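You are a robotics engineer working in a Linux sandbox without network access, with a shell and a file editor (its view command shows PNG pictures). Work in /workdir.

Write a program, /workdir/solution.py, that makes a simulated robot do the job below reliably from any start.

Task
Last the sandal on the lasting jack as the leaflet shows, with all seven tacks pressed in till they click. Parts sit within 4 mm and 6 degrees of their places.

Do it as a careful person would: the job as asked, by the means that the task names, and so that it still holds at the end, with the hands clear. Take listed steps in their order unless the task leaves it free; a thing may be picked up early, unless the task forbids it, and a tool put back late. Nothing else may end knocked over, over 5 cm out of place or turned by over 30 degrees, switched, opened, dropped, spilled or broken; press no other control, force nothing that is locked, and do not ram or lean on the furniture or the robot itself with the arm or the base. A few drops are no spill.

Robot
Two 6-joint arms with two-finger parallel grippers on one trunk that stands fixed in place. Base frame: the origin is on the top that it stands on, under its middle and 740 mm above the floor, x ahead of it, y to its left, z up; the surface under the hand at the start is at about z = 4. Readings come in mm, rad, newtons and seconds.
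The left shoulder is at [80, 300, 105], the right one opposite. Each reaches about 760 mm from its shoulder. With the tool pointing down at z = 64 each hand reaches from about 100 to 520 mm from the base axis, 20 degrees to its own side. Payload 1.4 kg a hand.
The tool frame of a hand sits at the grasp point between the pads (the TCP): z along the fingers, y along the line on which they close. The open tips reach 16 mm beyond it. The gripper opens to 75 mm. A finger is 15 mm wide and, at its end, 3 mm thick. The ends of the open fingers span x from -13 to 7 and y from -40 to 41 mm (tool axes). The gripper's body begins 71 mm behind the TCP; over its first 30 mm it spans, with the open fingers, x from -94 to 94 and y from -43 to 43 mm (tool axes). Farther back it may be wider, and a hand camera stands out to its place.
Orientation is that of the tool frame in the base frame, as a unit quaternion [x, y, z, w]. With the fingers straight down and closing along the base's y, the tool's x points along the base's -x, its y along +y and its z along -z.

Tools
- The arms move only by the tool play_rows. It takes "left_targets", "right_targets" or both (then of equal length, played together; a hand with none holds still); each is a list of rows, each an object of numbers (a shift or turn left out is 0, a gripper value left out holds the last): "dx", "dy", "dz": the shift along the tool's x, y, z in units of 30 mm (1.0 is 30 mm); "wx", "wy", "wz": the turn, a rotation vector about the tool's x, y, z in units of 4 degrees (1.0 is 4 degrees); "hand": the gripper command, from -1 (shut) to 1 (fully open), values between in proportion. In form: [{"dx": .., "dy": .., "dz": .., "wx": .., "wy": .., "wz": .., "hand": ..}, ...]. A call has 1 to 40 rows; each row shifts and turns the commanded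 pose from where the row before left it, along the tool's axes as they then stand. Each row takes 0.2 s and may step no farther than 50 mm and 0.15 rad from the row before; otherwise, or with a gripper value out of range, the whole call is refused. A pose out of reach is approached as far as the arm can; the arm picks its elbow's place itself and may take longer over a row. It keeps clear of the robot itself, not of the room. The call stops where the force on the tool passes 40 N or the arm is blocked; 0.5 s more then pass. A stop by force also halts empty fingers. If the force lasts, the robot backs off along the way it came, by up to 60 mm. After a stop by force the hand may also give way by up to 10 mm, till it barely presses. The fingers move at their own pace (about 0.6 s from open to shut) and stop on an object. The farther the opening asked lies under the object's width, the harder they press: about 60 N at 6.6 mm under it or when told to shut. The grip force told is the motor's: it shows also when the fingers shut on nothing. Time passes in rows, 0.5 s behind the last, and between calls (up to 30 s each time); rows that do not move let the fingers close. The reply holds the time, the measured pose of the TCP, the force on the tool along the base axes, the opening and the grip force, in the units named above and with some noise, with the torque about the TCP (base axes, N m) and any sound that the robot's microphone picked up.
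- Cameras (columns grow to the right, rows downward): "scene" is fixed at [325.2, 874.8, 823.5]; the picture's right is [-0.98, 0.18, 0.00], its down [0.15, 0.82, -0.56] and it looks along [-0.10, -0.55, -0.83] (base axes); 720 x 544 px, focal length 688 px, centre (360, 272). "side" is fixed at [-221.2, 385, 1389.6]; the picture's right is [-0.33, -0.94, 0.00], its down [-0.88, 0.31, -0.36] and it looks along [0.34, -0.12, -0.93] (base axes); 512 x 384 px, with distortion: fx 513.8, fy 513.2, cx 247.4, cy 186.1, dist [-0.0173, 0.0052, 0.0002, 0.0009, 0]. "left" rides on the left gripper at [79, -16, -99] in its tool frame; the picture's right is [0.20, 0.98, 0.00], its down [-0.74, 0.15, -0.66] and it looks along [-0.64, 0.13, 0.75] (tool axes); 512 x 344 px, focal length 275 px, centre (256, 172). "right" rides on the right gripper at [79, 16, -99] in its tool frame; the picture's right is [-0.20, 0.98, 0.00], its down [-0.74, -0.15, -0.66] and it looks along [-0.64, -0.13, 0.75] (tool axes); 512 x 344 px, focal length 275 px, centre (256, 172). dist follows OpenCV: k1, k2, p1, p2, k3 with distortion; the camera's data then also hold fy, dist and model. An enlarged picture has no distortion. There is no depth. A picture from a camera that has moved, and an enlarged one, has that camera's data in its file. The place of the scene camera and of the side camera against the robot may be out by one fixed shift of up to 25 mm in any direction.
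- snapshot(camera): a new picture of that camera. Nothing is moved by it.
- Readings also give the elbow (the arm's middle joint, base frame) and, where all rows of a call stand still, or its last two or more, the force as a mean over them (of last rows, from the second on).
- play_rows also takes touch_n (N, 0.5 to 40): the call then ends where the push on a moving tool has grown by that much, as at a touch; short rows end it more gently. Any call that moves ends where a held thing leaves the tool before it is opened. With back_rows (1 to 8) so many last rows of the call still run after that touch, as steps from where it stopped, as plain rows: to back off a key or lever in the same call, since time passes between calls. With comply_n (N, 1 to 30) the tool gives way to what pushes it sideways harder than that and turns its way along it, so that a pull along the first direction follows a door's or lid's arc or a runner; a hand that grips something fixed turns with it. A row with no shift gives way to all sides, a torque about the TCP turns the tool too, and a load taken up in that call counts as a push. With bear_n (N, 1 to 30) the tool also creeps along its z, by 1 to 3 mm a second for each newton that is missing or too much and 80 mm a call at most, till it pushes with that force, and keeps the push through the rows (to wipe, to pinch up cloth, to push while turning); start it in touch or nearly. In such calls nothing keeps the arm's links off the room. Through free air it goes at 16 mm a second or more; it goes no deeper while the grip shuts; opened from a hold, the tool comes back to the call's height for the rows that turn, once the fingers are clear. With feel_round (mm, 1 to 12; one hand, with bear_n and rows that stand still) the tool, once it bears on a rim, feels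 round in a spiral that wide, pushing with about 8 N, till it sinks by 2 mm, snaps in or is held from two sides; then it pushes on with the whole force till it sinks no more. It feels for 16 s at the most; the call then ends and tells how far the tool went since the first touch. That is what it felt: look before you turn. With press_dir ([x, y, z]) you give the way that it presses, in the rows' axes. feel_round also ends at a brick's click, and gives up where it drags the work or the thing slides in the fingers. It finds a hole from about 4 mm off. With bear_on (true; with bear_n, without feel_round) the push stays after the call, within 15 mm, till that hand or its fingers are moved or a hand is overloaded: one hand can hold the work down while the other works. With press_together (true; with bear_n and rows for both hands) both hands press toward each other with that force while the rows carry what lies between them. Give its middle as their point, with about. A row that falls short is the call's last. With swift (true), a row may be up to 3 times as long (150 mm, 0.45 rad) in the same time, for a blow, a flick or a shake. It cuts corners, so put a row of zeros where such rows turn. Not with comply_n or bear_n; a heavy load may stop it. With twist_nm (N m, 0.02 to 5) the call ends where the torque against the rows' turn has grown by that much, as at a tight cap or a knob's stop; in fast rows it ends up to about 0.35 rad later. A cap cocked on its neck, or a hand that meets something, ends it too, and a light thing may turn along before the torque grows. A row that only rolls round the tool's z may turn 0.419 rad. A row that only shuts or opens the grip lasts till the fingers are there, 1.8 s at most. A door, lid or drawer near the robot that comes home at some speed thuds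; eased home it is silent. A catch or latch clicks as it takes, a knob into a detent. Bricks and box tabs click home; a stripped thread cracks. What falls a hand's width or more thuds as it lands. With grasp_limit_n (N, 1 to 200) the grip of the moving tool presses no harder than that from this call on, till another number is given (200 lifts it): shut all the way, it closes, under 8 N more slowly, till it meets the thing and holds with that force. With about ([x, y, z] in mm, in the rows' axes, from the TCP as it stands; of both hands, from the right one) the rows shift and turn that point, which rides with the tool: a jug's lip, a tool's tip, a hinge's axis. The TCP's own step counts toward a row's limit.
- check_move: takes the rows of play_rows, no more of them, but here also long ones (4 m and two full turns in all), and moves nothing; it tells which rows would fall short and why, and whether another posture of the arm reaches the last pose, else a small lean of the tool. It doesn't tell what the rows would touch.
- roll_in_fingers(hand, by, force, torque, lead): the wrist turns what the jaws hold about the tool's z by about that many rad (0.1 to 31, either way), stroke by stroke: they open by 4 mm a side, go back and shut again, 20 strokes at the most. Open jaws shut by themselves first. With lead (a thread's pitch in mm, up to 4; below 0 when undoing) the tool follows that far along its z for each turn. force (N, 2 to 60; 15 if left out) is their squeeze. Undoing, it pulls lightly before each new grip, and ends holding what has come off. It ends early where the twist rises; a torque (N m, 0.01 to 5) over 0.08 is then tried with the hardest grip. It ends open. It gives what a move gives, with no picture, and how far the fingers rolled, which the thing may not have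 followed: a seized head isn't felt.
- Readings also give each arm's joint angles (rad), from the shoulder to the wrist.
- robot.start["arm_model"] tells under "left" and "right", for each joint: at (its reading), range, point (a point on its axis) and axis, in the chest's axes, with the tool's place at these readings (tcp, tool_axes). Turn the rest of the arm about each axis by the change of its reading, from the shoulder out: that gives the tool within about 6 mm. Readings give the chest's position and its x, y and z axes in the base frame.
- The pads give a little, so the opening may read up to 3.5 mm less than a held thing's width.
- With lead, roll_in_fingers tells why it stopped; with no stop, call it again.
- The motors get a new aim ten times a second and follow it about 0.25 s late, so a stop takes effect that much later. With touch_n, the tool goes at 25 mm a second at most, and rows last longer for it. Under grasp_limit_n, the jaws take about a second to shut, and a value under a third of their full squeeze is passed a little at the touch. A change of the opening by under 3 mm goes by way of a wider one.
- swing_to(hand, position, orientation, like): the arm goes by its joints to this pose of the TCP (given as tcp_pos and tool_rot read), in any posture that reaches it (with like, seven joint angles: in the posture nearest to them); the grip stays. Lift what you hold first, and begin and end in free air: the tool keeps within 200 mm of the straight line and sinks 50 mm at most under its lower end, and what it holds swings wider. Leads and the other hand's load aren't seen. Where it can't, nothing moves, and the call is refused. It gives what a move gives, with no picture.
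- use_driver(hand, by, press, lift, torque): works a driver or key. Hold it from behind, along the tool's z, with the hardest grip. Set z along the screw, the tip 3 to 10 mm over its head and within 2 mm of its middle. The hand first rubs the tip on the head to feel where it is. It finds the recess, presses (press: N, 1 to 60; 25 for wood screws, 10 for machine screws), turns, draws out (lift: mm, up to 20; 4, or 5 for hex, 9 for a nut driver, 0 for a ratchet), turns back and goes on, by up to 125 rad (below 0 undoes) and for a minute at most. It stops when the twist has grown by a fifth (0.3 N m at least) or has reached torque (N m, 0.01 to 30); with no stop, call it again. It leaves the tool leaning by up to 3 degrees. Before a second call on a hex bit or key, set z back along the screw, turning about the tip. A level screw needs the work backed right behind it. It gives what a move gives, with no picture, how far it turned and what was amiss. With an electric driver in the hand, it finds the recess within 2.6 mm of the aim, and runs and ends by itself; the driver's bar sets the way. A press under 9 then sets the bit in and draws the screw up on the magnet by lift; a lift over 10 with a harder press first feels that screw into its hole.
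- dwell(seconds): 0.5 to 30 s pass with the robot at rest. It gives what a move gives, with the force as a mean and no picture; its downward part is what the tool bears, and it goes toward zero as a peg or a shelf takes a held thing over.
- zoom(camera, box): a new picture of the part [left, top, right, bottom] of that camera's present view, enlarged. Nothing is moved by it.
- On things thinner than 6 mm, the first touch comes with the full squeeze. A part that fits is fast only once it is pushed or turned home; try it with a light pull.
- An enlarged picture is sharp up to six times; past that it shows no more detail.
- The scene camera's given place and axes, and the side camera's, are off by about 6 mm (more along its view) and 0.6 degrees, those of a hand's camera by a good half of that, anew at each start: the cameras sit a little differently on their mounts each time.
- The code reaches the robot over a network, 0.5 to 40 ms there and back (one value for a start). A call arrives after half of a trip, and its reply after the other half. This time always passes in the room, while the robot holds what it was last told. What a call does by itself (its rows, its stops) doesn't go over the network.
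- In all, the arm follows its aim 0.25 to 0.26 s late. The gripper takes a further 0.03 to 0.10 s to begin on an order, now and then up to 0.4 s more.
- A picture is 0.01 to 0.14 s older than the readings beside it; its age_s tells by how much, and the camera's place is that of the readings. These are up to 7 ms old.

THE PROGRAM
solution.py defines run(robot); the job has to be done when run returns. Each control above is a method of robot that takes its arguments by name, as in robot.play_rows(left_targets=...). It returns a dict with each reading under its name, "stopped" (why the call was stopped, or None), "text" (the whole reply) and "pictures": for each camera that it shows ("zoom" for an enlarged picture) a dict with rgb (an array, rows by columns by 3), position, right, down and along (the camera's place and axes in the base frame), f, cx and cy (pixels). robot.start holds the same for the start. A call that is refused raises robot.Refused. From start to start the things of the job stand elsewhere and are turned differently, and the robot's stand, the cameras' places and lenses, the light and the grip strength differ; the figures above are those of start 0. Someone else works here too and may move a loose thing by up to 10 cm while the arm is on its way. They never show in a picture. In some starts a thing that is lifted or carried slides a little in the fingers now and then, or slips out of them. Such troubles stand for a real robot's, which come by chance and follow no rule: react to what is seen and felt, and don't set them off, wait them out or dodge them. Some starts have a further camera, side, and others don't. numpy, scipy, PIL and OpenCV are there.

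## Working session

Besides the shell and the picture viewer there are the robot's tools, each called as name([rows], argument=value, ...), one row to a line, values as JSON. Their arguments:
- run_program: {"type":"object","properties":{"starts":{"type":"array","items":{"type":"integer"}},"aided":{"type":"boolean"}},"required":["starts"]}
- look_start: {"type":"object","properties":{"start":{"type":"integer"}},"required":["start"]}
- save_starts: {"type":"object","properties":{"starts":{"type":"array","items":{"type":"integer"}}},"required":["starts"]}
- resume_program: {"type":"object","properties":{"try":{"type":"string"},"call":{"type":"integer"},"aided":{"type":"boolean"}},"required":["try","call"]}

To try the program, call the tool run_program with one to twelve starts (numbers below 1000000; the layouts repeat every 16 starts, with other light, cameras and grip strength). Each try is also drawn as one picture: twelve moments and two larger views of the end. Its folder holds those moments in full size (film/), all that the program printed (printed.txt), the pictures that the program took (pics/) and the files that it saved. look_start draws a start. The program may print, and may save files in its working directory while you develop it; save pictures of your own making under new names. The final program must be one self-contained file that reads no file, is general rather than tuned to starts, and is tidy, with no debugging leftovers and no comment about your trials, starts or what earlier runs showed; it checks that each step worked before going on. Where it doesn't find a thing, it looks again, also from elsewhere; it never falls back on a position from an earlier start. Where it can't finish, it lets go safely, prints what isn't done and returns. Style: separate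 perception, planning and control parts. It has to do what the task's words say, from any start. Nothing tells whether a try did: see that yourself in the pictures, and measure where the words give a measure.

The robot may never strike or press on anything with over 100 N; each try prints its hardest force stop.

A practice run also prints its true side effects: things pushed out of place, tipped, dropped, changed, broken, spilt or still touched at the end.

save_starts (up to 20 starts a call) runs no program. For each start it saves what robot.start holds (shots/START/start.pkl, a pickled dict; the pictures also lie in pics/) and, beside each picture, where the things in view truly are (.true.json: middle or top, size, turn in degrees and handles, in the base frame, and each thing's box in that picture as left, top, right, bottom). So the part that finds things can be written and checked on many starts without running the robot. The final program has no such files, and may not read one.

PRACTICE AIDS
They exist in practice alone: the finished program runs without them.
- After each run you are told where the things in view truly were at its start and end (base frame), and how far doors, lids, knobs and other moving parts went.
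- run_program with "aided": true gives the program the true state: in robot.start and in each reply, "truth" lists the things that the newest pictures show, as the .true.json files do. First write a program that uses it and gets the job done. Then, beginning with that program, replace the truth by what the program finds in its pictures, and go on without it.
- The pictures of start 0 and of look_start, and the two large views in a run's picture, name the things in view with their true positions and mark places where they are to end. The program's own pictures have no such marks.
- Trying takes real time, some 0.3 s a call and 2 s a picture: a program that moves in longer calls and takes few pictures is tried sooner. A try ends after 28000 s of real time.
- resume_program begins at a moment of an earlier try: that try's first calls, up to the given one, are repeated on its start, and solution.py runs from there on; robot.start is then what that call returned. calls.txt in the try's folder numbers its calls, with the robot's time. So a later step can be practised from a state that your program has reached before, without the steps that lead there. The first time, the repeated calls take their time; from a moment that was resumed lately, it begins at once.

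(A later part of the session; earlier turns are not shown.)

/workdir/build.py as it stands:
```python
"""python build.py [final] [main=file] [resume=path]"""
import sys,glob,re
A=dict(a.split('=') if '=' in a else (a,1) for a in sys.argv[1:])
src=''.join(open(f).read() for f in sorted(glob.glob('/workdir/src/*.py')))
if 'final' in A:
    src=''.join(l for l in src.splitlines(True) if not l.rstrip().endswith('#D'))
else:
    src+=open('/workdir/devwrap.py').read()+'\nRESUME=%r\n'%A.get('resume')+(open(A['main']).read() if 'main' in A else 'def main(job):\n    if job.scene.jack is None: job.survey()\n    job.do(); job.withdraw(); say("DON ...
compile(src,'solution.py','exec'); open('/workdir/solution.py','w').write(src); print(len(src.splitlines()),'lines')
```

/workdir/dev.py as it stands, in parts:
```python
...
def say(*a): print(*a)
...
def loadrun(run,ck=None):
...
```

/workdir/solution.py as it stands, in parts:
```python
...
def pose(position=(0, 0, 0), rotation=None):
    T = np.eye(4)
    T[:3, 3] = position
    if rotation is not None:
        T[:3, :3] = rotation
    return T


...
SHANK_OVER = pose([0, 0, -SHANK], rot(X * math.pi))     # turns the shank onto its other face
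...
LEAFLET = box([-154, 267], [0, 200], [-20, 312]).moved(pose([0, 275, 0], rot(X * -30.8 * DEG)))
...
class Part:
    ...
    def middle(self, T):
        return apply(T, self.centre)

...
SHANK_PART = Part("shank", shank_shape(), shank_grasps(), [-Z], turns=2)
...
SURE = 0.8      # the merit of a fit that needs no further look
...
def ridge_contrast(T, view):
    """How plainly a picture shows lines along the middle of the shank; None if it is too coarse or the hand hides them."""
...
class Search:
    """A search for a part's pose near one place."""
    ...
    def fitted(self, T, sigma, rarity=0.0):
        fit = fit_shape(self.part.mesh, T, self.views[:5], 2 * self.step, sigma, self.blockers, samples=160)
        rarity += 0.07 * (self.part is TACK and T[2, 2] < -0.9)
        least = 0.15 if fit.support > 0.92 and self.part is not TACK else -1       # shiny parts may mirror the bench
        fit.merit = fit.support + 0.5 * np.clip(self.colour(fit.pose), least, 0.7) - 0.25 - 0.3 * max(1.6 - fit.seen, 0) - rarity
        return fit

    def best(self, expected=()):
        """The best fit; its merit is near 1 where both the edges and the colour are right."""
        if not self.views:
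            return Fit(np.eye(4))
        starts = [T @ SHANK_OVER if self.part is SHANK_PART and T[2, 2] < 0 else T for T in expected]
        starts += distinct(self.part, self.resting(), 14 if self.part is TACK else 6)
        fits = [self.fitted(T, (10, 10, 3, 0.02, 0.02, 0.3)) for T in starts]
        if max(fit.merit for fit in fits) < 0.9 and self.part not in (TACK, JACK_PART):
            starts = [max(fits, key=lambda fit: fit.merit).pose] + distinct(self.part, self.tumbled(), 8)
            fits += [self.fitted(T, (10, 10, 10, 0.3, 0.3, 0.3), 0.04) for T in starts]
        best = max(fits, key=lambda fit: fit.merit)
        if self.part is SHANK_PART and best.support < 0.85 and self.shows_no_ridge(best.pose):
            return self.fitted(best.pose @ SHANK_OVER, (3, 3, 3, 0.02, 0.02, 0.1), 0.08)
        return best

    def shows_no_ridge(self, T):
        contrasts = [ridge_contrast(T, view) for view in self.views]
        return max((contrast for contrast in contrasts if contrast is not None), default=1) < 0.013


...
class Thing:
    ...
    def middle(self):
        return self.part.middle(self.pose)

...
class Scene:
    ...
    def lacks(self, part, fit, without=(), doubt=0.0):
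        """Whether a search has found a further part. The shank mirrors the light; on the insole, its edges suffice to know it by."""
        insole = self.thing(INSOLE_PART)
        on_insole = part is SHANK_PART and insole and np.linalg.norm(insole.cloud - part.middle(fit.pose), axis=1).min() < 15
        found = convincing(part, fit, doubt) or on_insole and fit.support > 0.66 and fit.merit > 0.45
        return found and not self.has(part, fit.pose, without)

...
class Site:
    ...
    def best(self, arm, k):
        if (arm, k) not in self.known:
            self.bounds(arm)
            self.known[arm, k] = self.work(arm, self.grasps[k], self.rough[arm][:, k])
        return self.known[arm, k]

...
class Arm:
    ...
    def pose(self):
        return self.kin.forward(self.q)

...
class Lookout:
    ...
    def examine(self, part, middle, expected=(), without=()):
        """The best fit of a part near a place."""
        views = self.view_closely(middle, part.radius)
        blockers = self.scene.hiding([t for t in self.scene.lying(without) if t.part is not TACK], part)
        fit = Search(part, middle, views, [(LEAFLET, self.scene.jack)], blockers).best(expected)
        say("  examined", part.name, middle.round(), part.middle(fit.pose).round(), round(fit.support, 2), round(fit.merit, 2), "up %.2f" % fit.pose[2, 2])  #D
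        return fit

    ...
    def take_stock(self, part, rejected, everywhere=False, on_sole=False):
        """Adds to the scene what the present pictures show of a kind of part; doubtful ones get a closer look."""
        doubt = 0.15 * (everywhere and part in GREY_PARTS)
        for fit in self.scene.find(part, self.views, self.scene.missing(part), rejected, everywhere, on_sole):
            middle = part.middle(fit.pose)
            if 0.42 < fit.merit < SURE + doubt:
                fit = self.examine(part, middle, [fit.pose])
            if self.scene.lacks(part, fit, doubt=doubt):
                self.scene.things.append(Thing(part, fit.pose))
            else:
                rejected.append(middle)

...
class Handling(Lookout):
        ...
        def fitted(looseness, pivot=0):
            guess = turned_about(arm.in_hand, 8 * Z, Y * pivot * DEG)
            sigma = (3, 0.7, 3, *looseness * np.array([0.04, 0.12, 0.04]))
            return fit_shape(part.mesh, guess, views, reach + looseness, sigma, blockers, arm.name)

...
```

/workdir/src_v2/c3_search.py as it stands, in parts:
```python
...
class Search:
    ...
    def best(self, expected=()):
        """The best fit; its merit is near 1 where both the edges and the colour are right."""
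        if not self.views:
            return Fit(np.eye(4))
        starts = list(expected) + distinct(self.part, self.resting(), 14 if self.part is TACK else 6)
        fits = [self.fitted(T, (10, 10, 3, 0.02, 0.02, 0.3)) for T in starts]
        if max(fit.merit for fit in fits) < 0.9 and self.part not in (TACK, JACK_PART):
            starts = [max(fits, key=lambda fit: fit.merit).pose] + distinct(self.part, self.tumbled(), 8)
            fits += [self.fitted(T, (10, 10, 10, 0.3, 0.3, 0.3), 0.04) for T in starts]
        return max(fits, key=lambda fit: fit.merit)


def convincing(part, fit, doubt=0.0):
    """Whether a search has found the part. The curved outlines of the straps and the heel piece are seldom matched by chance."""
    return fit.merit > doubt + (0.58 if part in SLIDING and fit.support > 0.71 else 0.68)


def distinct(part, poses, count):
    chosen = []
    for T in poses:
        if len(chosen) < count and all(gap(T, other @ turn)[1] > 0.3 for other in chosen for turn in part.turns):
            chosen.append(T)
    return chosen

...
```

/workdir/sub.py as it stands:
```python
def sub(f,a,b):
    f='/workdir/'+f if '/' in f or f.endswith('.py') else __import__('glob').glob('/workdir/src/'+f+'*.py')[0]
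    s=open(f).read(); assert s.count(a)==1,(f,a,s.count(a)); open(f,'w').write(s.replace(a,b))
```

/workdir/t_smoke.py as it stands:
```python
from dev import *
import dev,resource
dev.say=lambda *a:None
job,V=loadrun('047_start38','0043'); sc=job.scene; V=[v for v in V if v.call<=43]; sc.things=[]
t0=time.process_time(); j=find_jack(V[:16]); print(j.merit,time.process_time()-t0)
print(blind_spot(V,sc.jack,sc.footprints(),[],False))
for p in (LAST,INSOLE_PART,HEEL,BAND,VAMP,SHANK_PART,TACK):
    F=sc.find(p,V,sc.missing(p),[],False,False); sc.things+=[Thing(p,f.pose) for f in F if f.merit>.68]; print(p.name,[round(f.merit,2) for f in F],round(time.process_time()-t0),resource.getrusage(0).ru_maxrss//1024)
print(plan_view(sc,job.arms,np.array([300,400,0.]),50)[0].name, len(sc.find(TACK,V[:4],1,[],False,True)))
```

run_program(starts=[98,105,96,124])

```text
start 98: the program ran to its end; ended at 586 s after 307 calls; force stops 0; side effects: none; picture: runs/061_start98/film.png
truly, at the start (base frame, mm): flat-soled last middle [423.0, 127.0, 56.0], turned -90.0 degrees; punched insole middle [413.0, -143.0, 15.0], turned -90.0 degrees; short shank middle [499.0, -163.0, 1.0], turned -156.0 degrees; pink vamp strap middle [367.0, 88.0, 17.0], turned 22.0 degrees; glitter toe band middle [125.0, -108.0, 16.0], turned 66.0 degrees; gold heel piece middle [145.0, 32.0, 14.0], turned -105.0 degrees; lasting tack middle [346.0, -87.0, 6.0], turned 18.0 degrees; lasting tack middle [210.0, -99.0, 6.0], turned 26.0 degrees; lasting tack middle [181.0, 302.0, 6.0], turned -167.0 degrees; lasting tack middle [510.0, 169.0, 6.0], turned -107.0 degrees; lasting tack middle [518.0, -29.0, 6.0], turned 117.0 degrees; lasting tack middle [189.0, 106.0, 6.0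], turned 90.0 degrees; lasting tack middle [332.0, 315.0, 6.0], turned -172.0 degrees; jewel stud middle [438.0, -394.0, 22.0], turned 0.0 degrees; tall silver strap middle [470.0, -462.0, 34.0], turned 0.0 degrees; left footbed middle [311.0, -454.0, 33.0], turned 0.0 degrees
truly, at the end (base frame, mm): flat-soled last middle [278.0, -28.0, 103.0], turned -90.0 degrees; punched insole middle [277.0, -28.0, 137.0], turned -91.0 degrees; short shank middle [278.0, -1.0, 140.0], turned -90.0 degrees; pink vamp strap middle [367.0, 88.0, 17.0], turned 22.0 degrees; glitter toe band middle [125.0, -108.0, 16.0], turned 66.0 degrees; gold heel piece middle [145.0, 32.0, 14.0], turned -105.0 degrees; lasting tack middle [346.0, -87.0, 6.0], turned 18.0 degrees; lasting tack middle [210.0, -99.0, 6.0], turned 26.0 degrees; lasting tack middle [120.0, 316.0, 6.0], turned 1.0 degrees; lasting tack middle [510.0, 169.0, 6.0], turned -107.0 degrees; lasting tack middle [518.0, -29.0, 6.0], turned 117.0 degrees; lasting tack middle [189.0, 106.0, 6.0], turned 90.0 degrees; lasting tack middle [332.0, 315.0, 6.0], turned -172.0 degrees; tall silver strap middle [470.0, -462.0, 34.0], turned 0.0 degrees; padded heel pin middle [498.0, -546.0, 33.0], turned 0.0 degrees; jewel stud middle [438.0, -394.0, 22.0], turned 0.0 degrees
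harness: up -1.0 True
DONE

start 105: the program ran to its end; ended at 600 s after 277 calls; force stops 0; side effects: none; picture: runs/061_start105/film.png
truly, at the start (base frame, mm): flat-soled last middle [423.0, 227.0, 56.0], turned -90.0 degrees; punched insole middle [413.0, -43.0, 15.0], turned -90.0 degrees; short shank middle [373.0, -71.0, 1.0], turned 77.0 degrees; pink vamp strap middle [201.0, -121.0, 12.0], turned 7.0 degrees; glitter toe band middle [235.0, -21.0, 16.0], turned -65.0 degrees; gold heel piece middle [286.0, 378.0, 14.0], turned 179.0 degrees; lasting tack middle [212.0, 385.0, 6.0], turned 151.0 degrees; lasting tack middle [342.0, 404.0, 6.0], turned -155.0 degrees; lasting tack middle [182.0, 82.0, 6.0], turned -39.0 degrees; lasting tack middle [93.0, 86.0, 6.0], turned -135.0 degrees; lasting tack middle [127.0, 411.0, 6.0], turned 20.0 degrees; lasting tack middle [136.0, 154.0, 6.0], turned -107.0 degrees; jewel stud middle [438.0, -294.0, 22.0], turned 0.0 degrees; tall silver strap middle [470.0, -362.0, 34.0], turned 0.0 degrees; left footbed middle [311.0, -354.0, 33.0], turned 0.0 degrees; bent shank middle [258.0, -272.0, 35.0], turned 0.0 degrees
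truly, at the end (base frame, mm): flat-soled last middle [278.0, 72.0, 103.0], turned -90.0 degrees; punched insole middle [278.0, 72.0, 137.0], turned -90.0 degrees; short shank middle [278.0, 99.0, 140.0], turned 90.0 degrees; pink vamp strap middle [201.0, -121.0, 12.0], turned 7.0 degrees; glitter toe band middle [235.0, -21.0, 16.0], turned -65.0 degrees; gold heel piece middle [286.0, 378.0, 14.0], turned 179.0 degrees; lasting tack middle [494.0, 205.0, 6.0], turned -92.0 degrees; lasting tack middle [212.0, 385.0, 6.0], turned 151.0 degrees; lasting tack middle [342.0, 404.0, 6.0], turned -155.0 degrees; lasting tack middle [182.0, 82.0, 6.0], turned -39.0 degrees; lasting tack middle [93.0, 86.0, 6.0], turned -135.0 degrees; lasting tack middle [127.0, 411.0, 6.0], turned 20.0 degrees; lasting tack middle [136.0, 154.0, 6.0], turned -107.0 degrees; pegged heel middle [495.0, -518.0, 26.0], turned 0.0 degrees; left slotted sole middle [311.0, -465.0, 33.0], turned 0.0 degrees; tall silver strap middle [470.0, -362.0, 34.0], turned 0.0 degrees
Setback: no hand is free to look.
Setback: no hand is free to look.
Setback: no hand is free to look.
Setback: no hand can get at the shank.
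DONE

start 96: the program ran to its end; ended at 497 s after 267 calls; force stops 0; side effects: none; picture: runs/061_start96/film.png
truly, at the start (base frame, mm): flat-soled last middle [423.0, 427.0, 56.0], turned -90.0 degrees; punched insole middle [409.0, 143.0, 15.0], turned -91.0 degrees; short shank middle [487.0, 153.0, 1.0], turned 178.0 degrees; pink vamp strap middle [187.0, 234.0, 16.0], turned -170.0 degrees; glitter toe band middle [216.0, 133.0, 16.0], turned 78.0 degrees; gold heel piece middle [266.0, 633.0, 14.0], turned 97.0 degrees; lasting tack middle [245.0, 572.0, 6.0], turned 172.0 degrees; lasting tack middle [361.0, 388.0, 6.0], turned -168.0 degrees; lasting tack middle [136.0, 432.0, 6.0], turned 115.0 degrees; lasting tack middle [161.0, 206.0, 6.0], turned -71.0 degrees; lasting tack middle [59.0, 505.0, 6.0], turned -9.0 degrees; lasting tack middle [508.0, 376.0, 6.0], turned 19.0 degrees; lasting tack middle [198.0, 614.0, 6.0], turned 56.0 degrees; left slotted sole middle [311.0, -265.0, 33.0], turned 0.0 degrees; padded heel pin middle [498.0, -246.0, 33.0], turned 0.0 degrees; pegged heel middle [495.0, -318.0, 26.0], turned 0.0 degrees
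truly, at the end (base frame, mm): flat-soled last middle [278.0, 272.0, 103.0], turned -90.0 degrees; punched insole middle [278.0, 273.0, 137.0], turned -90.0 degrees; short shank middle [278.0, 299.0, 140.0], turned -91.0 degrees; pink vamp strap middle [187.0, 234.0, 16.0], turned -170.0 degrees; glitter toe band middle [143.0, 89.0, 16.0], turned 1.0 degrees; gold heel piece middle [266.0, 633.0, 14.0], turned 97.0 degrees; lasting tack middle [245.0, 572.0, 6.0], turned 172.0 degrees; lasting tack middle [361.0, 388.0, 6.0], turned -168.0 degrees; lasting tack middle [136.0, 432.0, 6.0], turned 115.0 degrees; lasting tack middle [161.0, 206.0, 6.0], turned -71.0 degrees; lasting tack middle [59.0, 505.0, 6.0], turned -9.0 degrees; lasting tack middle [508.0, 376.0, 6.0], turned 19.0 degrees; lasting tack middle [198.0, 614.0, 6.0], turned 56.0 degrees; pegged heel middle [495.0, -542.0, 26.0], turned 0.0 degrees; heel tip middle [495.0, -390.0, 13.0], turned 0.0 degrees; sandal leaflet middle [642.0, -430.0, 133.0], turned -90.0 degrees
harness: up -1.0 True
DONE

start 124: the program ran to its end; ended at 1012 s after 528 calls; force stops 0; side effects: none; picture: runs/061_start124/film.png
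truly, at the start (base frame, mm): flat-soled last middle [534.0, 186.0, 29.0], turned -105.0 degrees; punched insole middle [413.0, -143.0, 15.0], turned -90.0 degrees; short shank middle [420.0, 43.0, 1.0], turned -17.0 degrees; pink vamp strap middle [167.0, -79.0, 12.0], turned -87.0 degrees; glitter toe band middle [193.0, 70.0, 16.0], turned 94.0 degrees; gold heel piece middle [314.0, 294.0, 14.0], turned -119.0 degrees; lasting tack middle [254.0, -107.0, 6.0], turned -147.0 degrees; lasting tack middle [315.0, 130.0, 6.0], turned -148.0 degrees; lasting tack middle [385.0, 184.0, 13.0], turned -143.0 degrees; lasting tack middle [500.0, 0.0, 6.0], turned 102.0 degrees; lasting tack middle [224.0, 266.0, 13.0], turned 53.0 degrees; lasting tack middle [206.0, 310.0, 6.0], turned 97.0 degrees; lasting tack middle [168.0, 211.0, 6.0], turned -11.0 degrees; jewel stud middle [438.0, -394.0, 22.0], turned 0.0 degrees; bent shank middle [258.0, -372.0, 35.0], turned 0.0 degrees; tall silver strap middle [470.0, -462.0, 34.0], turned 0.0 degrees
truly, at the end (base frame, mm): flat-soled last middle [278.0, -28.0, 103.0], turned -90.0 degrees; punched insole middle [278.0, -28.0, 137.0], turned -90.0 degrees; short shank middle [278.0, -1.0, 140.0], turned 90.0 degrees; pink vamp strap middle [119.0, -82.0, 20.0], turned 101.0 degrees; glitter toe band middle [193.0, 70.0, 16.0], turned 94.0 degrees; gold heel piece middle [314.0, 294.0, 14.0], turned -119.0 degrees; lasting tack middle [132.0, -96.0, 8.0], turned 11.0 degrees; lasting tack middle [157.0, -26.0, 6.0], turned 170.0 degrees; lasting tack middle [385.0, 184.0, 13.0], turned -143.0 degrees; lasting tack middle [500.0, 0.0, 6.0], turned 102.0 degrees; lasting tack middle [224.0, 266.0, 13.0], turned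 53.0 degrees; lasting tack middle [206.0, 310.0, 6.0], turned 97.0 degrees; lasting tack middle [168.0, 211.0, 6.0], turned -11.0 degrees; tall silver strap middle [470.0, -462.0, 34.0], turned 0.0 degrees; padded heel pin middle [498.0, -546.0, 33.0], turned 0.0 degrees; jewel stud middle [438.0, -394.0, 22.0], turned 0.0 degrees
Setback: the tack is lost.
Setback: the tack is not where it was.
Setback: the insole does not go on.
harness: up -1.0 True
Setback: the right arm was stopped: stopped in row 7 (right hand): the held thing left the tool; the commanded pose is now the measured one.
DONE
```

```bash
cd /workdir; grep -h "STEP\|TROUBLE\|TEXT\|LAY\|ASIDE\|PICK\|HAND\|LOST\|examined\|found shank" runs/061_start105/log.txt | cut -c1-115 | grep -v "found shank.* \(-\?0\.[0-4][0-9]\?\|-0\.[0-9]*\)$" | head -48; echo; grep -h "TROUBLE\|TEXT\|LAY\|PICK\|HAND\|LOST\|examined\|shut shank" runs/061_start98/log.txt | awk '$1>135' | cut -c1-115; grep -h "HAND\|TROUBLE\|LOST\|examined shank" runs/061_start124/log.txt | cut -c1-115
```

```text
  36   58s cpu 20| STEP last None 0
  39   84s cpu 43|   found shank [551. 310.  32.] [562. 322.  51.] 0.83 0.6
  39   84s cpu 45|   found shank [609. 348.   2.] [611. 350.  74.] 0.72 0.65
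  39   84s cpu 46|   found shank [579. 330.  17.] [557. 321.  45.] 0.96 0.74
  43  116s cpu 48|   examined shank [557. 321.  45.] [564. 317.  11.] 0.45 0.29 up 0.92
  49  136s cpu 59|   examined tack [78. 97.  4.] [89. 85.  4.] 0.86 0.92 up 0.01
  54  145s cpu 61|   examined tack [210. 384.   5.] [211. 384.   5.] 0.86 0.92 up 0.01
  59  152s cpu 63|   examined tack [124. 413.   9.] [126. 412.   5.] 0.92 0.96 up -0.00
  66  173s cpu 65|   found shank [ 25. 423.   2.] [ 43. 400.  27.] 0.96 0.77
  66  173s cpu 67|   found shank [ 43. 401.  32.] [ 43. 401.  30.] 0.99 0.82
  70  193s cpu 76|   examined tack [485. 182.  28.] [479. 183.  33.] 0.14 -0.24 up 0.02
  78  218s cpu 86|   examined tack [491. 201.   4.] [491. 201.   4.] 0.97 0.99 up -0.02
  78  218s cpu 86| STEP last None 0
  78  218s cpu 87| STEP last None 0
  78  218s cpu 87| PICK last left width 52.1 open 75.0 cost 0.68+0.22 [-0.01 -0.5  -0.87]
 108  266s cpu 91| STEP insole None 0
 109  270s cpu 91| PICK insole left width 52.7 open 75.0 cost 0.00+0.45 [ 0.05 -0.71 -0.7 ]
 139  316s cpu 96| STEP shank None 0
 139  316s cpu 99| TROUBLE no hand is free to look
 143  324s cpu 99| STEP shank None 1
 143  324s cpu102| TROUBLE no hand is free to look
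 147  331s cpu103| STEP shank None 2
 147  331s cpu105| TROUBLE no hand is free to look
 151  338s cpu106| STEP shank None 3
 154  349s cpu109|   examined shank [ 43. 401.  30.] [ 56. 392.   3.] 0.41 0.03 up -1.00
 154  349s cpu109| TROUBLE no hand can get at the shank
 158  356s cpu110| STEP shank None 4
 177  402s cpu113|   found shank [548. 295.  22.] [568. 326.  35.] 0.97 0.58
 177  402s cpu114|   found shank [560. 319.   2.] [567. 328.   9.] 0.98 0.62
 182  416s cpu118|   examined shank [567. 328.   9.] [606. 309.  49.] 0.4 0.37 up -0.14
 190  439s cpu130|   examined shank [541. 290.   5.] [541. 292.   4.] 0.5 0.41 up 1.00
 199  458s cpu136|   found shank [ 92. 320.  27.] [ 83. 315.  -0.] 0.5 0.57
 199  458s cpu138|   found shank [ 80. 284.   2.] [ 82. 296.   1.] 0.51 0.58
 204  471s cpu139|   examined shank [ 82. 296.   1.] [ 67. 306.  -0.] 0.24 0.33 up 1.00
 209  480s cpu150|   found shank [535. 250.  12.] [540. 260.   2.] 0.64 0.5
 214  501s cpu151|   examined shank [608. 301.  75.] [588. 295.  72.] 0.25 0.22 up -0.17
 219  514s cpu157|   found shank [362. -90.   2.] [366. -75.   2.] 0.83 0.68
 219  514s cpu159|   found shank [369. -60.   2.] [365. -74.  -0.] 0.79 0.67
 223  528s cpu163|   examined shank [366. -75.   2.] [366. -75.  -1.] 0.95 0.91 up 1.00
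 223  528s cpu163| STEP shank None 4
 223  528s cpu163| PICK shank right width 16.0 open 40.0 cost 0.05+0.12 [ 0.1   0.42 -0.9 ]

 140  336s cpu102| PICK insole right width 53.3 open 75.0 cost 0.00+0.29 [ 0.06  0.49 -0.87]
 199  416s cpu114| PICK shank right width 16.0 open 40.0 cost 0.09+0.12 [ 0.38  0.18 -0.91]
 207  427s cpu115|   shut shank 15.1 21.7 for 16.0 [-0.5  0.3  1.2] [ 0.2 -0.3  0.3]
 209  429s cpu115| HAND OVER shank [344.99  68.03 298.34]
 218  445s cpu116|   shut shank 15.7 21.7 for 16.0 [ 0.3 -1.1  0.5] [-0.1 -0.4 -0.4]
 223  453s cpu116| LAY shank [470.21  26.73   6.7 ]
 235  475s cpu118|   examined shank [469.  29.  -0.] [469.  30.  -0.] 1.0 0.9 up -1.00
 235  475s cpu119| PICK shank left width 16.0 open 40.0 cost 0.00+0.12 [ 0.01 -0.42 -0.91]
 245  492s cpu120|   shut shank 15.0 21.3 for 16.0 [-0.5  2.1  0.7] [-0.4 -0.8 -0.7]
 247  494s cpu120| HAND OVER shank [289.52  44.44 302.59]
 259  512s cpu120|   shut shank 15.3 21.7 for 16.0 [-1.1 -0.3  1.2] [ 0.1 -1.  -0.6]
 264  519s cpu121| LAY shank [470.21  26.73   7.55]
 275  541s cpu122|   examined shank [465.  27.   1.] [465.  25.   1.] 0.93 0.94 up 1.00
 275  541s cpu122| PICK shank right width 16.0 open 40.0 cost 0.07+0.12 [ 0.21  0.37 -0.91]
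 283  554s cpu122|   shut shank 15.1 21.7 for 16.0 [-1.5 -0.2  1.3] [ 0.1 -1.  -0.2]
 103  299s cpu125| TROUBLE the tack is lost
 156  441s cpu172| TROUBLE the tack is not where it was
 185  503s cpu188| HAND OVER last [417.02   6.67 344.43]
 333  688s cpu214| TROUBLE the insole does not go on
 389  771s cpu225| HAND OVER shank [299.92  26.84 307.81]
 416  816s cpu229|   examined shank [392.  34.  -1.] [392.  35.  -1.] 0.95 0.8 up -1.00
 427  834s cpu232| HAND OVER shank [362.37  39.93 213.72]
 454  884s cpu235|   examined shank [389.  33.  -0.] [388.  31.  -1.] 0.98 0.85 up 1.00
 464  902s cpu235| TROUBLE the right arm was stopped: stopped in row 7 (right hand): the held thing left the tool; 
 465  903s cpu235| LOST shank
```

```bash
cd /workdir && python - <<'E'
from sub import sub
sub('c3_', '''        best = max(fits, key=lambda fit: fit.merit)
        if self.part is SHANK_PART and best.support < 0.85 and self.shows_no_ridge(best.pose):
            return self.fitted(best.pose @ SHANK_OVER, (3, 3, 3, 0.02, 0.02, 0.1), 0.08)
        return best

    def shows_no_ridge(self, T):
        contrasts = [ridge_contrast(T, view) for view in self.views]
        return max((contrast for contrast in contrasts if contrast is not None), default=1) < 0.013
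''', '''        return max(fits, key=lambda fit: fit.merit)

    def on_its_face(self, fit):
        """A fit of the shank, turned over if the pictures show no ridge."""
        contrasts = [ridge_contrast(fit.pose, view) for view in self.views]
        if max((contrast for contrast in contrasts if contrast is not None), default=1) > 0.013:
            return fit
        return self.fitted(fit.pose @ SHANK_OVER, (3, 3, 3, 0.02, 0.02, 0.1), 0.08)


def face_in_doubt(part, fit):
    """Whether it is a fit of the shank in which so many edges are unmatched that its ridge may be underneath."""
    return part is SHANK_PART and fit.support < 0.85
''')
sub('f_', '''        fit = Search(part, middle, views, [(LEAFLET, self.scene.jack)], blockers).best(expected)
''', '''        search = Search(part, middle, views, [(LEAFLET, self.scene.jack)], blockers)
        fit = search.best(expected)
        if face_in_doubt(part, fit):
            fit = search.on_its_face(fit)
''')
sub('f_', '''            if 0.42 < fit.merit < SURE + doubt:''', '''            if fit.merit > 0.42 and (fit.merit < SURE + doubt or face_in_doubt(part, fit)):''')
E
python - <<'E'
from dev import *
job,V=loadrun('059_start57','0339')
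import types
def test(job,V,call,m):
    job.view_closely=lambda *a:[v for v in V if v.call<=call][-2:]
    f=job.examine(SHANK_PART,np.array(m,float),(),[t for t in job.scene.things if t.part is SHANK_PART]); return f
for l in open('runs/059_start57/log.txt'):
    e=re.match(r'\s*(\d+).*examined shank \[(.*?)\] \[(.*?)\] (\S+) (\S+)',l)
    if e and float(e[5])>0.42:
        f=test(job,V,int(e[1]),e[2].split()); print(e[1],SHANK_PART.middle(f.pose).round(),e[5],'->',round(f.merit,2),round(f.pose[2,2],1),bool(job.scene.lacks(SHANK_PART,f)),end=' | ')
E
python t_smoke.py 2>&1 | tail -3; python build.py final; cp solution.py solution_final_v3.py; awk 'length>140' solution.py | wc -l; grep -c "say(\|#D" solution.py
```

```text
  examined shank [560. 306.  76.] [582. 297.  81.] 0.62 0.43 up -0.33
45 [582. 297.  81.] 0.44 -> 0.43 -0.3 False |   examined shank [602. 290.  73.] [580. 297.  80.] 0.64 0.48 up -0.15
59 [580. 297.  80.] 0.53 -> 0.48 -0.1 False |   examined shank [363. -76.   1.] [365. -76.  -2.] 0.97 0.9 up 1.00
240 [365. -76.  -2.] 0.89 -> 0.9 1.0 True |   examined shank [370.  -9.  -0.] [369.  -9.  -0.] 0.95 0.78 up -1.00
289 [369.  -9.  -0.] 0.65 -> 0.78 -1.0 True |   examined shank [540. 277.   5.] [547. 240.  28.] 0.45 0.44 up 0.13
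318 [547. 240.  28.] 0.43 -> 0.44 0.1 False |   examined shank [533. 298.  34.] [537. 301.  35.] 0.59 0.48 up 0.28
371 [537. 301.  35.] 0.44 -> 0.48 0.3 False |   examined shank [370. -10.   0.] [370.  -9.   0.] 0.95 0.82 up -1.00
379 [370.  -9.   0.] 0.61 -> 0.82 -1.0 True |   examined shank [258. 116.  94.] [254.  91.  66.] 0.58 0.48 up -0.59
387 [254.  91.  66.] 0.74 -> 0.48 -0.6 False |   examined shank [257. 111.  64.] [254. 137.  70.] 0.63 0.32 up -0.58
391 [254. 137.  70.] 0.67 -> 0.32 -0.6 False |   examined shank [369.  -9.   1.] [370.  -9.  -1.] 0.92 0.74 up -1.00
418 [370.  -9.  -1.] 0.58 -> 0.74 -1.0 True |   examined shank [374.  -3.   5.] [370. -10.  -1.] 0.98 0.84 up -1.00
500 [370. -10.  -1.] 0.64 -> 0.84 -1.0 True |   examined shank [539. 309.  46.] [541. 298.  23.] 0.56 0.43 up 0.08
510 [541. 298.  23.] 0.45 -> 0.43 0.1 False |   examined shank [370.  -9.  -0.] [369.  -8.  -0.] 0.96 0.82 up -1.00
532 [369.  -8.  -0.] 0.67 -> 0.82 -1.0 True |   examined shank [537. 308.  30.] [544. 296.  33.] 0.48 0.33 up 0.04
585 [544. 296.  33.] 0.43 -> 0.33 0.0 False |   examined shank [368.  -9.   1.] [371.  -9.  -2.] 1.0 0.85 up -1.00
595 [371.  -9.  -2.] 0.63 -> 0.85 -1.0 True |   examined shank [370. -10.  -1.] [369.  -9.  -1.] 0.97 0.79 up -1.00
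624 [369.  -9.  -1.] 0.63 -> 0.79 -1.0 True |   examined shank [604. 305.  77.] [594. 301.  57.] 0.65 0.59 up -0.19
632 [594. 301.  57.] 0.53 -> 0.59 -0.2 False |   examined shank [ 81. 278.   1.] [ 64. 269.   1.] 0.3 0.31 up -1.00
645 [ 64. 269.   1.] 0.45 -> 0.31 -1.0 False |   examined shank [370. -10.  -0.] [369.  -8.  -2.] 1.0 0.83 up -1.00
664 [369.  -8.  -2.] 0.66 -> 0.83 -1.0 True |   examined shank [370.  -9.   0.] [370.  -9.  -1.] 1.0 0.87 up -1.00
707 [370.  -9.  -1.] 0.66 -> 0.87 -1.0 True |   examined shank [558. 316.  49.] [602. 290.  94.] 0.57 0.44 up 0.60
713 [602. 290.  94.] 0.44 -> 0.44 0.6 False | shank [np.float64(0.84)] 31 298
tack [np.float64(1.02), np.float64(1.02), np.float64(1.01), np.float64(0.99), np.float64(0.95), np.float64(0.83), np.float64(0.82)] 37 298
left 1
3583 lines
0
0
```

run_program(starts=[57,152,153,154,155,156,157,158])

```text
start 57: the program ran to its end; ended at 1144 s after 676 calls; force stops 0; side effects: none; picture: runs/062_start57/film.png
truly, at the start (base frame, mm): flat-soled last middle [423.0, 227.0, 56.0], turned -90.0 degrees; punched insole middle [413.0, -43.0, 15.0], turned -90.0 degrees; short shank middle [373.0, -71.0, 1.0], turned 77.0 degrees; pink vamp strap middle [201.0, -121.0, 12.0], turned 7.0 degrees; glitter toe band middle [235.0, -21.0, 16.0], turned -65.0 degrees; gold heel piece middle [286.0, 378.0, 14.0], turned 179.0 degrees; lasting tack middle [494.0, 205.0, 6.0], turned -92.0 degrees; lasting tack middle [212.0, 385.0, 6.0], turned 151.0 degrees; lasting tack middle [342.0, 404.0, 6.0], turned -155.0 degrees; lasting tack middle [182.0, 82.0, 6.0], turned -39.0 degrees; lasting tack middle [93.0, 86.0, 6.0], turned -135.0 degrees; lasting tack middle [127.0, 411.0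, 6.0], turned 20.0 degrees; lasting tack middle [136.0, 154.0, 6.0], turned -107.0 degrees; jewel stud middle [438.0, -294.0, 22.0], turned 0.0 degrees; tall silver strap middle [470.0, -362.0, 34.0], turned 0.0 degrees; left footbed middle [311.0, -354.0, 33.0], turned 0.0 degrees
truly, at the end (base frame, mm): flat-soled last middle [278.0, 72.0, 103.0], turned -90.0 degrees; punched insole middle [279.0, 72.0, 137.0], turned -90.0 degrees; short shank middle [278.0, 99.0, 140.0], turned 90.0 degrees; pink vamp strap middle [279.0, 44.0, 114.0], turned -89.0 degrees; glitter toe band middle [279.0, 0.0, 122.0], turned -90.0 degrees; gold heel piece middle [279.0, 163.0, 126.0], turned -90.0 degrees; lasting tack middle [262.0, 151.0, 140.0], turned -9.0 degrees; lasting tack middle [305.0, 45.0, 139.0], turned 49.0 degrees; lasting tack middle [251.0, 45.0, 139.0], turned 11.0 degrees; lasting tack middle [254.0, 0.0, 139.0], turned 57.0 degrees; lasting tack middle [294.0, 151.0, 141.0], turned 5.0 degrees; lasting tack middle [302.0, 0.0, 141.0], turned 81.0 degrees; lasting tack middle [278.0, -26.0, 137.0], turned 8.0 degrees; padded heel pin middle [498.0, -446.0, 33.0], turned 0.0 degrees; pegged heel middle [495.0, -518.0, 26.0], turned 0.0 degrees; left slotted sole middle [311.0, -465.0, 33.0], turned 0.0 degrees

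start 152: the program ran to its end; ended at 1228 s after 728 calls; force stops 0; side effects: none; picture: runs/062_start152/film.png
truly, at the start (base frame, mm): flat-soled last middle [470.0, 287.0, 27.0], turned 4.0 degrees; punched insole middle [413.0, -143.0, 15.0], turned -90.0 degrees; short shank middle [444.0, -75.0, 14.0], turned 54.0 degrees; pink vamp strap middle [317.0, -123.0, 12.0], turned 158.0 degrees; glitter toe band middle [124.0, -33.0, 16.0], turned -111.0 degrees; gold heel piece middle [175.0, 88.0, 14.0], turned 71.0 degrees; lasting tack middle [377.0, 219.0, 6.0], turned -88.0 degrees; lasting tack middle [376.0, 91.0, 6.0], turned 20.0 degrees; lasting tack middle [488.0, 50.0, 6.0], turned -4.0 degrees; lasting tack middle [193.0, 16.0, 6.0], turned -10.0 degrees; lasting tack middle [76.0, 110.0, 6.0], turned 57.0 degrees; lasting tack middle [360.0, 33.0, 6.0], turned 72.0 degrees; lasting tack middle [192.0, -76.0, 6.0], turned -169.0 degrees; jewel stud middle [438.0, -394.0, 22.0], turned 0.0 degrees; bent shank middle [258.0, -372.0, 35.0], turned 0.0 degrees; tall silver strap middle [470.0, -462.0, 34.0], turned 0.0 degrees
truly, at the end (base frame, mm): flat-soled last middle [278.0, -28.0, 103.0], turned -90.0 degrees; punched insole middle [278.0, -28.0, 137.0], turned -90.0 degrees; short shank middle [278.0, -1.0, 140.0], turned 90.0 degrees; pink vamp strap middle [277.0, -56.0, 114.0], turned -91.0 degrees; glitter toe band middle [278.0, -101.0, 122.0], turned -92.0 degrees; gold heel piece middle [278.0, 63.0, 126.0], turned -90.0 degrees; lasting tack middle [262.0, 51.0, 140.0], turned 84.0 degrees; lasting tack middle [251.0, -55.0, 139.0], turned 162.0 degrees; lasting tack middle [301.0, -100.0,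 140.0], turned 170.0 degrees; lasting tack middle [294.0, 51.0, 140.0], turned 5.0 degrees; lasting tack middle [305.0, -55.0, 139.0], turned -164.0 degrees; lasting tack middle [277.0, -126.0, 137.0], turned 103.0 degrees; lasting tack middle [253.0, -100.0, 139.0], turned 110.0 degrees; tall silver strap middle [470.0, -462.0, 34.0], turned 0.0 degrees; padded heel pin middle [498.0, -546.0, 33.0], turned 0.0 degrees; jewel stud middle [438.0, -394.0, 22.0], turned 0.0 degrees
Setback: the tack is not where it was.
Setback: the tack is not where it was.

start 153: the program ran to its end; ended at 1381 s after 762 calls; force stops 0; side effects: none; picture: runs/062_start153/film.png
truly, at the start (base frame, mm): flat-soled last middle [423.0, 227.0, 56.0], turned -90.0 degrees; punched insole middle [413.0, -43.0, 15.0], turned -90.0 degrees; short shank middle [373.0, -71.0, 1.0], turned 77.0 degrees; pink vamp strap middle [201.0, -121.0, 12.0], turned 7.0 degrees; glitter toe band middle [235.0, -21.0, 16.0], turned -65.0 degrees; gold heel piece middle [286.0, 378.0, 14.0], turned 179.0 degrees; lasting tack middle [494.0, 205.0, 6.0], turned -92.0 degrees; lasting tack middle [212.0, 385.0, 6.0], turned 151.0 degrees; lasting tack middle [342.0, 404.0, 6.0], turned -155.0 degrees; lasting tack middle [182.0, 82.0, 6.0], turned -39.0 degrees; lasting tack middle [93.0, 86.0, 6.0], turned -135.0 degrees; lasting tack middle [127.0, 411.0, 6.0], turned 20.0 degrees; lasting tack middle [136.0, 154.0, 6.0], turned -107.0 degrees; jewel stud middle [438.0, -294.0, 22.0], turned 0.0 degrees; tall silver strap middle [470.0, -362.0, 34.0], turned 0.0 degrees; left footbed middle [311.0, -354.0, 33.0], turned 0.0 degrees
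truly, at the end (base frame, mm): flat-soled last middle [278.0, 72.0, 103.0], turned -90.0 degrees; punched insole middle [278.0, 73.0, 137.0], turned -90.0 degrees; short shank middle [278.0, 100.0, 140.0], turned 90.0 degrees; pink vamp strap middle [279.0, 45.0, 114.0], turned -90.0 degrees; glitter toe band middle [279.0, 0.0, 122.0], turned -90.0 degrees; gold heel piece middle [278.0, 164.0, 126.0], turned -88.0 degrees; lasting tack middle [262.0, 151.0, 140.0], turned 0.0 degrees; lasting tack middle [305.0, 45.0, 140.0], turned 55.0 degrees; lasting tack middle [251.0, 45.0, 139.0], turned 3.0 degrees; lasting tack middle [255.0, 0.0, 139.0], turned 68.0 degrees; lasting tack middle [303.0, 0.0, 139.0], turned 36.0 degrees; lasting tack middle [279.0, -26.0, 137.0], turned -123.0 degrees; lasting tack middle [294.0, 151.0, 140.0], turned 0.0 degrees; left slotted sole middle [311.0, -465.0, 33.0], turned 0.0 degrees; heel tip middle [495.0, -590.0, 13.0], turned 0.0 degrees; left footbed middle [311.0, -354.0, 33.0], turned 0.0 degrees
Setback: the shank is not where it was.

start 154: the program ran to its end; ended at 1617 s after 1090 calls; force stops 0; side effects: none; picture: runs/062_start154/film.png
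truly, at the start (base frame, mm): flat-soled last middle [273.0, 297.0, 27.0], turned -165.0 degrees; punched insole middle [413.0, -143.0, 15.0], turned -90.0 degrees; short shank middle [416.0, -252.0, 18.0], turned -117.0 degrees; pink vamp strap middle [268.0, -119.0, 12.0], turned -145.0 degrees; glitter toe band middle [159.0, -196.0, 16.0], turned -24.0 degrees; gold heel piece middle [161.0, 55.0, 14.0], turned -26.0 degrees; lasting tack middle [518.0, 78.0, 6.0], turned 51.0 degrees; lasting tack middle [322.0, -81.0, 6.0], turned 128.0 degrees; lasting tack middle [246.0, 122.0, 6.0], turned -115.0 degrees; lasting tack middle [459.0, 151.0, 6.0], turned 0.0 degrees; lasting tack middle [273.0, -135.0, 6.0], turned 1.0 degrees; lasting tack middle [404.0, 69.0, 6.0], turned 139.0 degrees; lasting tack middle [290.0, -68.0, 6.0], turned -103.0 degrees; jewel stud middle [438.0, -394.0, 22.0], turned 0.0 degrees; bent shank middle [258.0, -372.0, 35.0], turned 0.0 degrees; tall silver strap middle [470.0, -462.0, 34.0], turned 0.0 degrees
truly, at the end (base frame, mm): flat-soled last middle [277.0, -28.0, 103.0], turned -91.0 degrees; punched insole middle [277.0, -29.0, 137.0], turned -91.0 degrees; short shank middle [278.0, -2.0, 140.0], turned -91.0 degrees; pink vamp strap middle [278.0, -55.0, 114.0], turned -91.0 degrees; glitter toe band middle [276.0, -101.0, 122.0], turned -91.0 degrees; gold heel piece middle [277.0, 63.0, 126.0], turned -86.0 degrees; lasting tack middle [294.0, 51.0, 140.0], turned 29.0 degrees; lasting tack middle [300.0, -100.0, 139.0], turned 58.0 degrees; lasting tack middle [304.0, -55.0, 140.0], turned -23.0 degrees; lasting tack middle [276.0, -126.0, 137.0], turned 144.0 degrees; lasting tack middle [250.0, -55.0,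 139.0], turned 31.0 degrees; lasting tack middle [262.0, 51.0, 140.0], turned 74.0 degrees; lasting tack middle [252.0, -100.0, 139.0], turned -132.0 degrees; padded heel pin middle [498.0, -546.0, 33.0], turned 0.0 degrees; left footbed middle [311.0, -454.0, 33.0], turned 0.0 degrees; left slotted sole middle [311.0, -565.0, 33.0], turned 0.0 degrees
Setback: the insole does not go on.
Setback: the left arm may not go so near the robot.
Setback: the heel piece is not where it was.

start 155: the program ran to its end; ended at 1140 s after 730 calls; force stops 0; side effects: none; picture: runs/062_start155/film.png
truly, at the start (base frame, mm): flat-soled last middle [372.0, 384.0, 27.0], turned 74.0 degrees; punched insole middle [415.0, -154.0, 15.0], turned -85.0 degrees; short shank middle [388.0, 162.0, 14.0], turned -33.0 degrees; pink vamp strap middle [361.0, -77.0, 18.0], turned -2.0 degrees; glitter toe band middle [123.0, -21.0, 16.0], turned -52.0 degrees; gold heel piece middle [159.0, 226.0, 14.0], turned -6.0 degrees; lasting tack middle [235.0, -77.0, 6.0], turned 22.0 degrees; lasting tack middle [311.0, -175.0, 6.0], turned -68.0 degrees; lasting tack middle [392.0, 4.0, 6.0], turned 23.0 degrees; lasting tack middle [445.0, 51.0, 6.0], turned -151.0 degrees; lasting tack middle [523.0, -10.0, 6.0], turned 175.0 degrees; lasting tack middle [511.0, 145.0, 6.0], turned -13.0 degrees; lasting tack middle [181.0, -110.0, 6.0], turned -142.0 degrees; jewel stud middle [438.0, -394.0, 22.0], turned 0.0 degrees; bent shank middle [258.0, -372.0, 35.0], turned 0.0 degrees; tall silver strap middle [470.0, -462.0, 34.0], turned 0.0 degrees
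truly, at the end (base frame, mm): flat-soled last middle [277.0, -28.0, 103.0], turned -91.0 degrees; punched insole middle [278.0, -27.0, 137.0], turned -91.0 degrees; short shank middle [278.0, -1.0, 140.0], turned 90.0 degrees; pink vamp strap middle [278.0, -54.0, 114.0], turned -90.0 degrees; glitter toe band middle [276.0, -99.0, 122.0], turned -90.0 degrees; gold heel piece middle [278.0, 64.0, 126.0], turned -91.0 degrees; lasting tack middle [253.0, -100.0, 139.0], turned 84.0 degrees; lasting tack middle [301.0, -100.0, 139.0], turned 76.0 degrees; lasting tack middle [250.0, -55.0, 139.0], turned -178.0 degrees; lasting tack middle [262.0, 51.0, 140.0], turned -29.0 degrees; lasting tack middle [276.0, -126.0, 137.0], turned 96.0 degrees; lasting tack middle [294.0, 51.0, 140.0], turned 5.0 degrees; lasting tack middle [304.0, -55.0, 139.0], turned 173.0 degrees; tall silver strap middle [470.0, -462.0, 34.0], turned 0.0 degrees; padded heel pin middle [498.0, -546.0, 33.0], turned 0.0 degrees; jewel stud middle [438.0, -394.0, 22.0], turned 0.0 degrees

start 156: the program ran to its end; ended at 1240 s after 785 calls; force stops 0; side effects: none; picture: runs/062_start156/film.png
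truly, at the start (base frame, mm): flat-soled last middle [534.0, 186.0, 29.0], turned -105.0 degrees; punched insole middle [413.0, -143.0, 15.0], turned -90.0 degrees; short shank middle [420.0, 43.0, 1.0], turned -17.0 degrees; pink vamp strap middle [167.0, -79.0, 12.0], turned -87.0 degrees; glitter toe band middle [193.0, 70.0, 16.0], turned 94.0 degrees; gold heel piece middle [314.0, 294.0, 14.0], turned -119.0 degrees; lasting tack middle [254.0, -107.0, 6.0], turned -147.0 degrees; lasting tack middle [315.0, 130.0, 6.0], turned -148.0 degrees; lasting tack middle [385.0, 184.0, 13.0], turned -143.0 degrees; lasting tack middle [500.0, 0.0, 6.0], turned 102.0 degrees; lasting tack middle [224.0, 266.0, 13.0], turned 53.0 degrees; lasting tack middle [206.0, 310.0, 6.0], turned 97.0 degrees; lasting tack middle [168.0, 211.0, 6.0], turned -11.0 degrees; jewel stud middle [438.0, -394.0, 22.0], turned 0.0 degrees; tall silver strap middle [470.0, -462.0, 34.0], turned 0.0 degrees; left footbed middle [311.0, -454.0, 33.0], turned 0.0 degrees
truly, at the end (base frame, mm): flat-soled last middle [278.0, -28.0, 103.0], turned -90.0 degrees; punched insole middle [278.0, -27.0, 137.0], turned -90.0 degrees; short shank middle [278.0, -1.0, 140.0], turned -89.0 degrees; pink vamp strap middle [278.0, -55.0, 114.0], turned -90.0 degrees; glitter toe band middle [278.0, -99.0, 122.0], turned -90.0 degrees; gold heel piece middle [277.0, 64.0, 126.0], turned -90.0 degrees; lasting tack middle [302.0, -100.0, 139.0], turned 50.0 degrees; lasting tack middle [254.0, -100.0, 139.0], turned 125.0 degrees; lasting tack middle [278.0, -126.0, 137.0], turned 166.0 degrees; lasting tack middle [262.0, 51.0, 140.0], turned -14.0 degrees; lasting tack middle [294.0, 51.0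, 141.0], turned -125.0 degrees; lasting tack middle [305.0, -55.0, 139.0], turned 117.0 degrees; lasting tack middle [251.0, -55.0, 139.0], turned 2.0 degrees; tall silver strap middle [470.0, -462.0, 34.0], turned 0.0 degrees; padded heel pin middle [498.0, -546.0, 33.0], turned 0.0 degrees; left footbed middle [311.0, -454.0, 33.0], turned 0.0 degrees
Setback: the last is not where it was.

start 157: the program ran to its end; ended at 1303 s after 819 calls; force stops 0; side effects: none; picture: runs/062_start157/film.png
truly, at the start (base frame, mm): flat-soled last middle [423.0, 227.0, 56.0], turned -90.0 degrees; punched insole middle [413.0, -43.0, 15.0], turned -90.0 degrees; short shank middle [394.0, -112.0, 18.0], turned -121.0 degrees; pink vamp strap middle [181.0, 173.0, 15.0], turned 13.0 degrees; glitter toe band middle [335.0, -28.0, 16.0], turned 9.0 degrees; gold heel piece middle [433.0, 443.0, 14.0], turned -43.0 degrees; lasting tack middle [113.0, 29.0, 6.0], turned -13.0 degrees; lasting tack middle [305.0, 397.0, 6.0], turned -24.0 degrees; lasting tack middle [112.0, 231.0, 6.0], turned 132.0 degrees; lasting tack middle [244.0, 406.0, 6.0], turned 156.0 degrees; lasting tack middle [357.0, 138.0, 6.0], turned -14.0 degrees; lasting tack middle [197.0, 407.0, 6.0], turned -54.0 degrees; jewel stud middle [438.0, -294.0, 22.0], turned 0.0 degrees; tall silver strap middle [470.0, -362.0, 34.0], turned 0.0 degrees; left footbed middle [311.0, -354.0, 33.0], turned 0.0 degrees; bent shank middle [258.0, -272.0, 35.0], turned 0.0 degrees
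truly, at the end (base frame, mm): flat-soled last middle [278.0, 72.0, 103.0], turned -90.0 degrees; punched insole middle [278.0, 72.0, 137.0], turned -90.0 degrees; short shank middle [278.0, 99.0, 140.0], turned -90.0 degrees; pink vamp strap middle [278.0, 45.0, 114.0], turned -90.0 degrees; glitter toe band middle [279.0, 0.0, 122.0], turned -89.0 degrees; gold heel piece middle [278.0, 164.0, 126.0], turned -91.0 degrees; lasting tack middle [302.0, 0.0, 140.0], turned -154.0 degrees; lasting tack middle [305.0, 45.0, 139.0], turned 58.0 degrees; lasting tack middle [278.0, -26.0, 137.0], turned 11.0 degrees; lasting tack middle [251.0, 45.0, 139.0], turned 2.0 degrees; lasting tack middle [254.0, 0.0, 140.0], turned -153.0 degrees; lasting tack middle [294.0, 151.0, 140.0], turned 5.0 degrees; lasting tack middle [262.0, 151.0, 140.0], turned 6.0 degrees; left slotted sole middle [311.0, -465.0, 33.0], turned 0.0 degrees; pegged heel middle [495.0, -518.0, 26.0], turned 0.0 degrees; tall silver strap middle [470.0, -362.0, 34.0], turned 0.0 degrees
Setback: the shank is not held as it should be.
Setback: no hand can get at the tack.

start 158: the program ran to its end; ended at 1273 s after 861 calls; force stops 0; side effects: none; picture: runs/062_start158/film.png
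truly, at the start (base frame, mm): flat-soled last middle [485.0, 58.0, 27.0], turned -85.0 degrees; punched insole middle [413.0, -143.0, 15.0], turned -90.0 degrees; short shank middle [436.0, -221.0, 18.0], turned 112.0 degrees; pink vamp strap middle [81.0, -166.0, 12.0], turned 94.0 degrees; glitter toe band middle [322.0, -133.0, 16.0], turned -51.0 degrees; gold heel piece middle [132.0, 68.0, 14.0], turned -3.0 degrees; lasting tack middle [328.0, 258.0, 6.0], turned 78.0 degrees; lasting tack middle [89.0, -48.0, 6.0], turned -45.0 degrees; lasting tack middle [137.0, 229.0, 6.0], turned 16.0 degrees; lasting tack middle [188.0, 66.0, 6.0], turned 1.0 degrees; lasting tack middle [372.0, 23.0, 6.0], turned 176.0 degrees; lasting tack middle [344.0, -60.0, 6.0], turned 146.0 degrees; lasting tack middle [149.0, -16.0, 6.0], turned -112.0 degrees; jewel stud middle [438.0, -394.0, 22.0], turned 0.0 degrees; bent shank middle [258.0, -372.0, 35.0], turned 0.0 degrees; tall silver strap middle [470.0, -462.0, 34.0], turned 0.0 degrees
truly, at the end (base frame, mm): flat-soled last middle [278.0, -28.0, 103.0], turned -90.0 degrees; punched insole middle [278.0, -27.0, 137.0], turned -90.0 degrees; short shank middle [278.0, 0.0, 140.0], turned -90.0 degrees; pink vamp strap middle [277.0, -55.0, 114.0], turned -91.0 degrees; glitter toe band middle [279.0, -100.0, 122.0], turned -90.0 degrees; gold heel piece middle [278.0, 64.0, 126.0], turned -90.0 degrees; lasting tack middle [254.0, -100.0, 139.0], turned 45.0 degrees; lasting tack middle [294.0, 51.0, 140.0], turned 81.0 degrees; lasting tack middle [302.0, -100.0, 139.0], turned 169.0 degrees; lasting tack middle [262.0, 51.0, 140.0], turned 102.0 degrees; lasting tack middle [305.0, -55.0, 139.0], turned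 -18.0 degrees; lasting tack middle [251.0, -55.0, 139.0], turned 60.0 degrees; lasting tack middle [278.0, -126.0, 137.0], turned -172.0 degrees; tall silver strap middle [470.0, -462.0, 34.0], turned 0.0 degrees; left footbed middle [311.0, -454.0, 33.0], turned 0.0 degrees; padded heel pin middle [498.0, -546.0, 33.0], turned 0.0 degrees
Setback: the shank is not held as it should be.
Setback: the insole is not where it was.
Setback: the toe band is not where it was.
```

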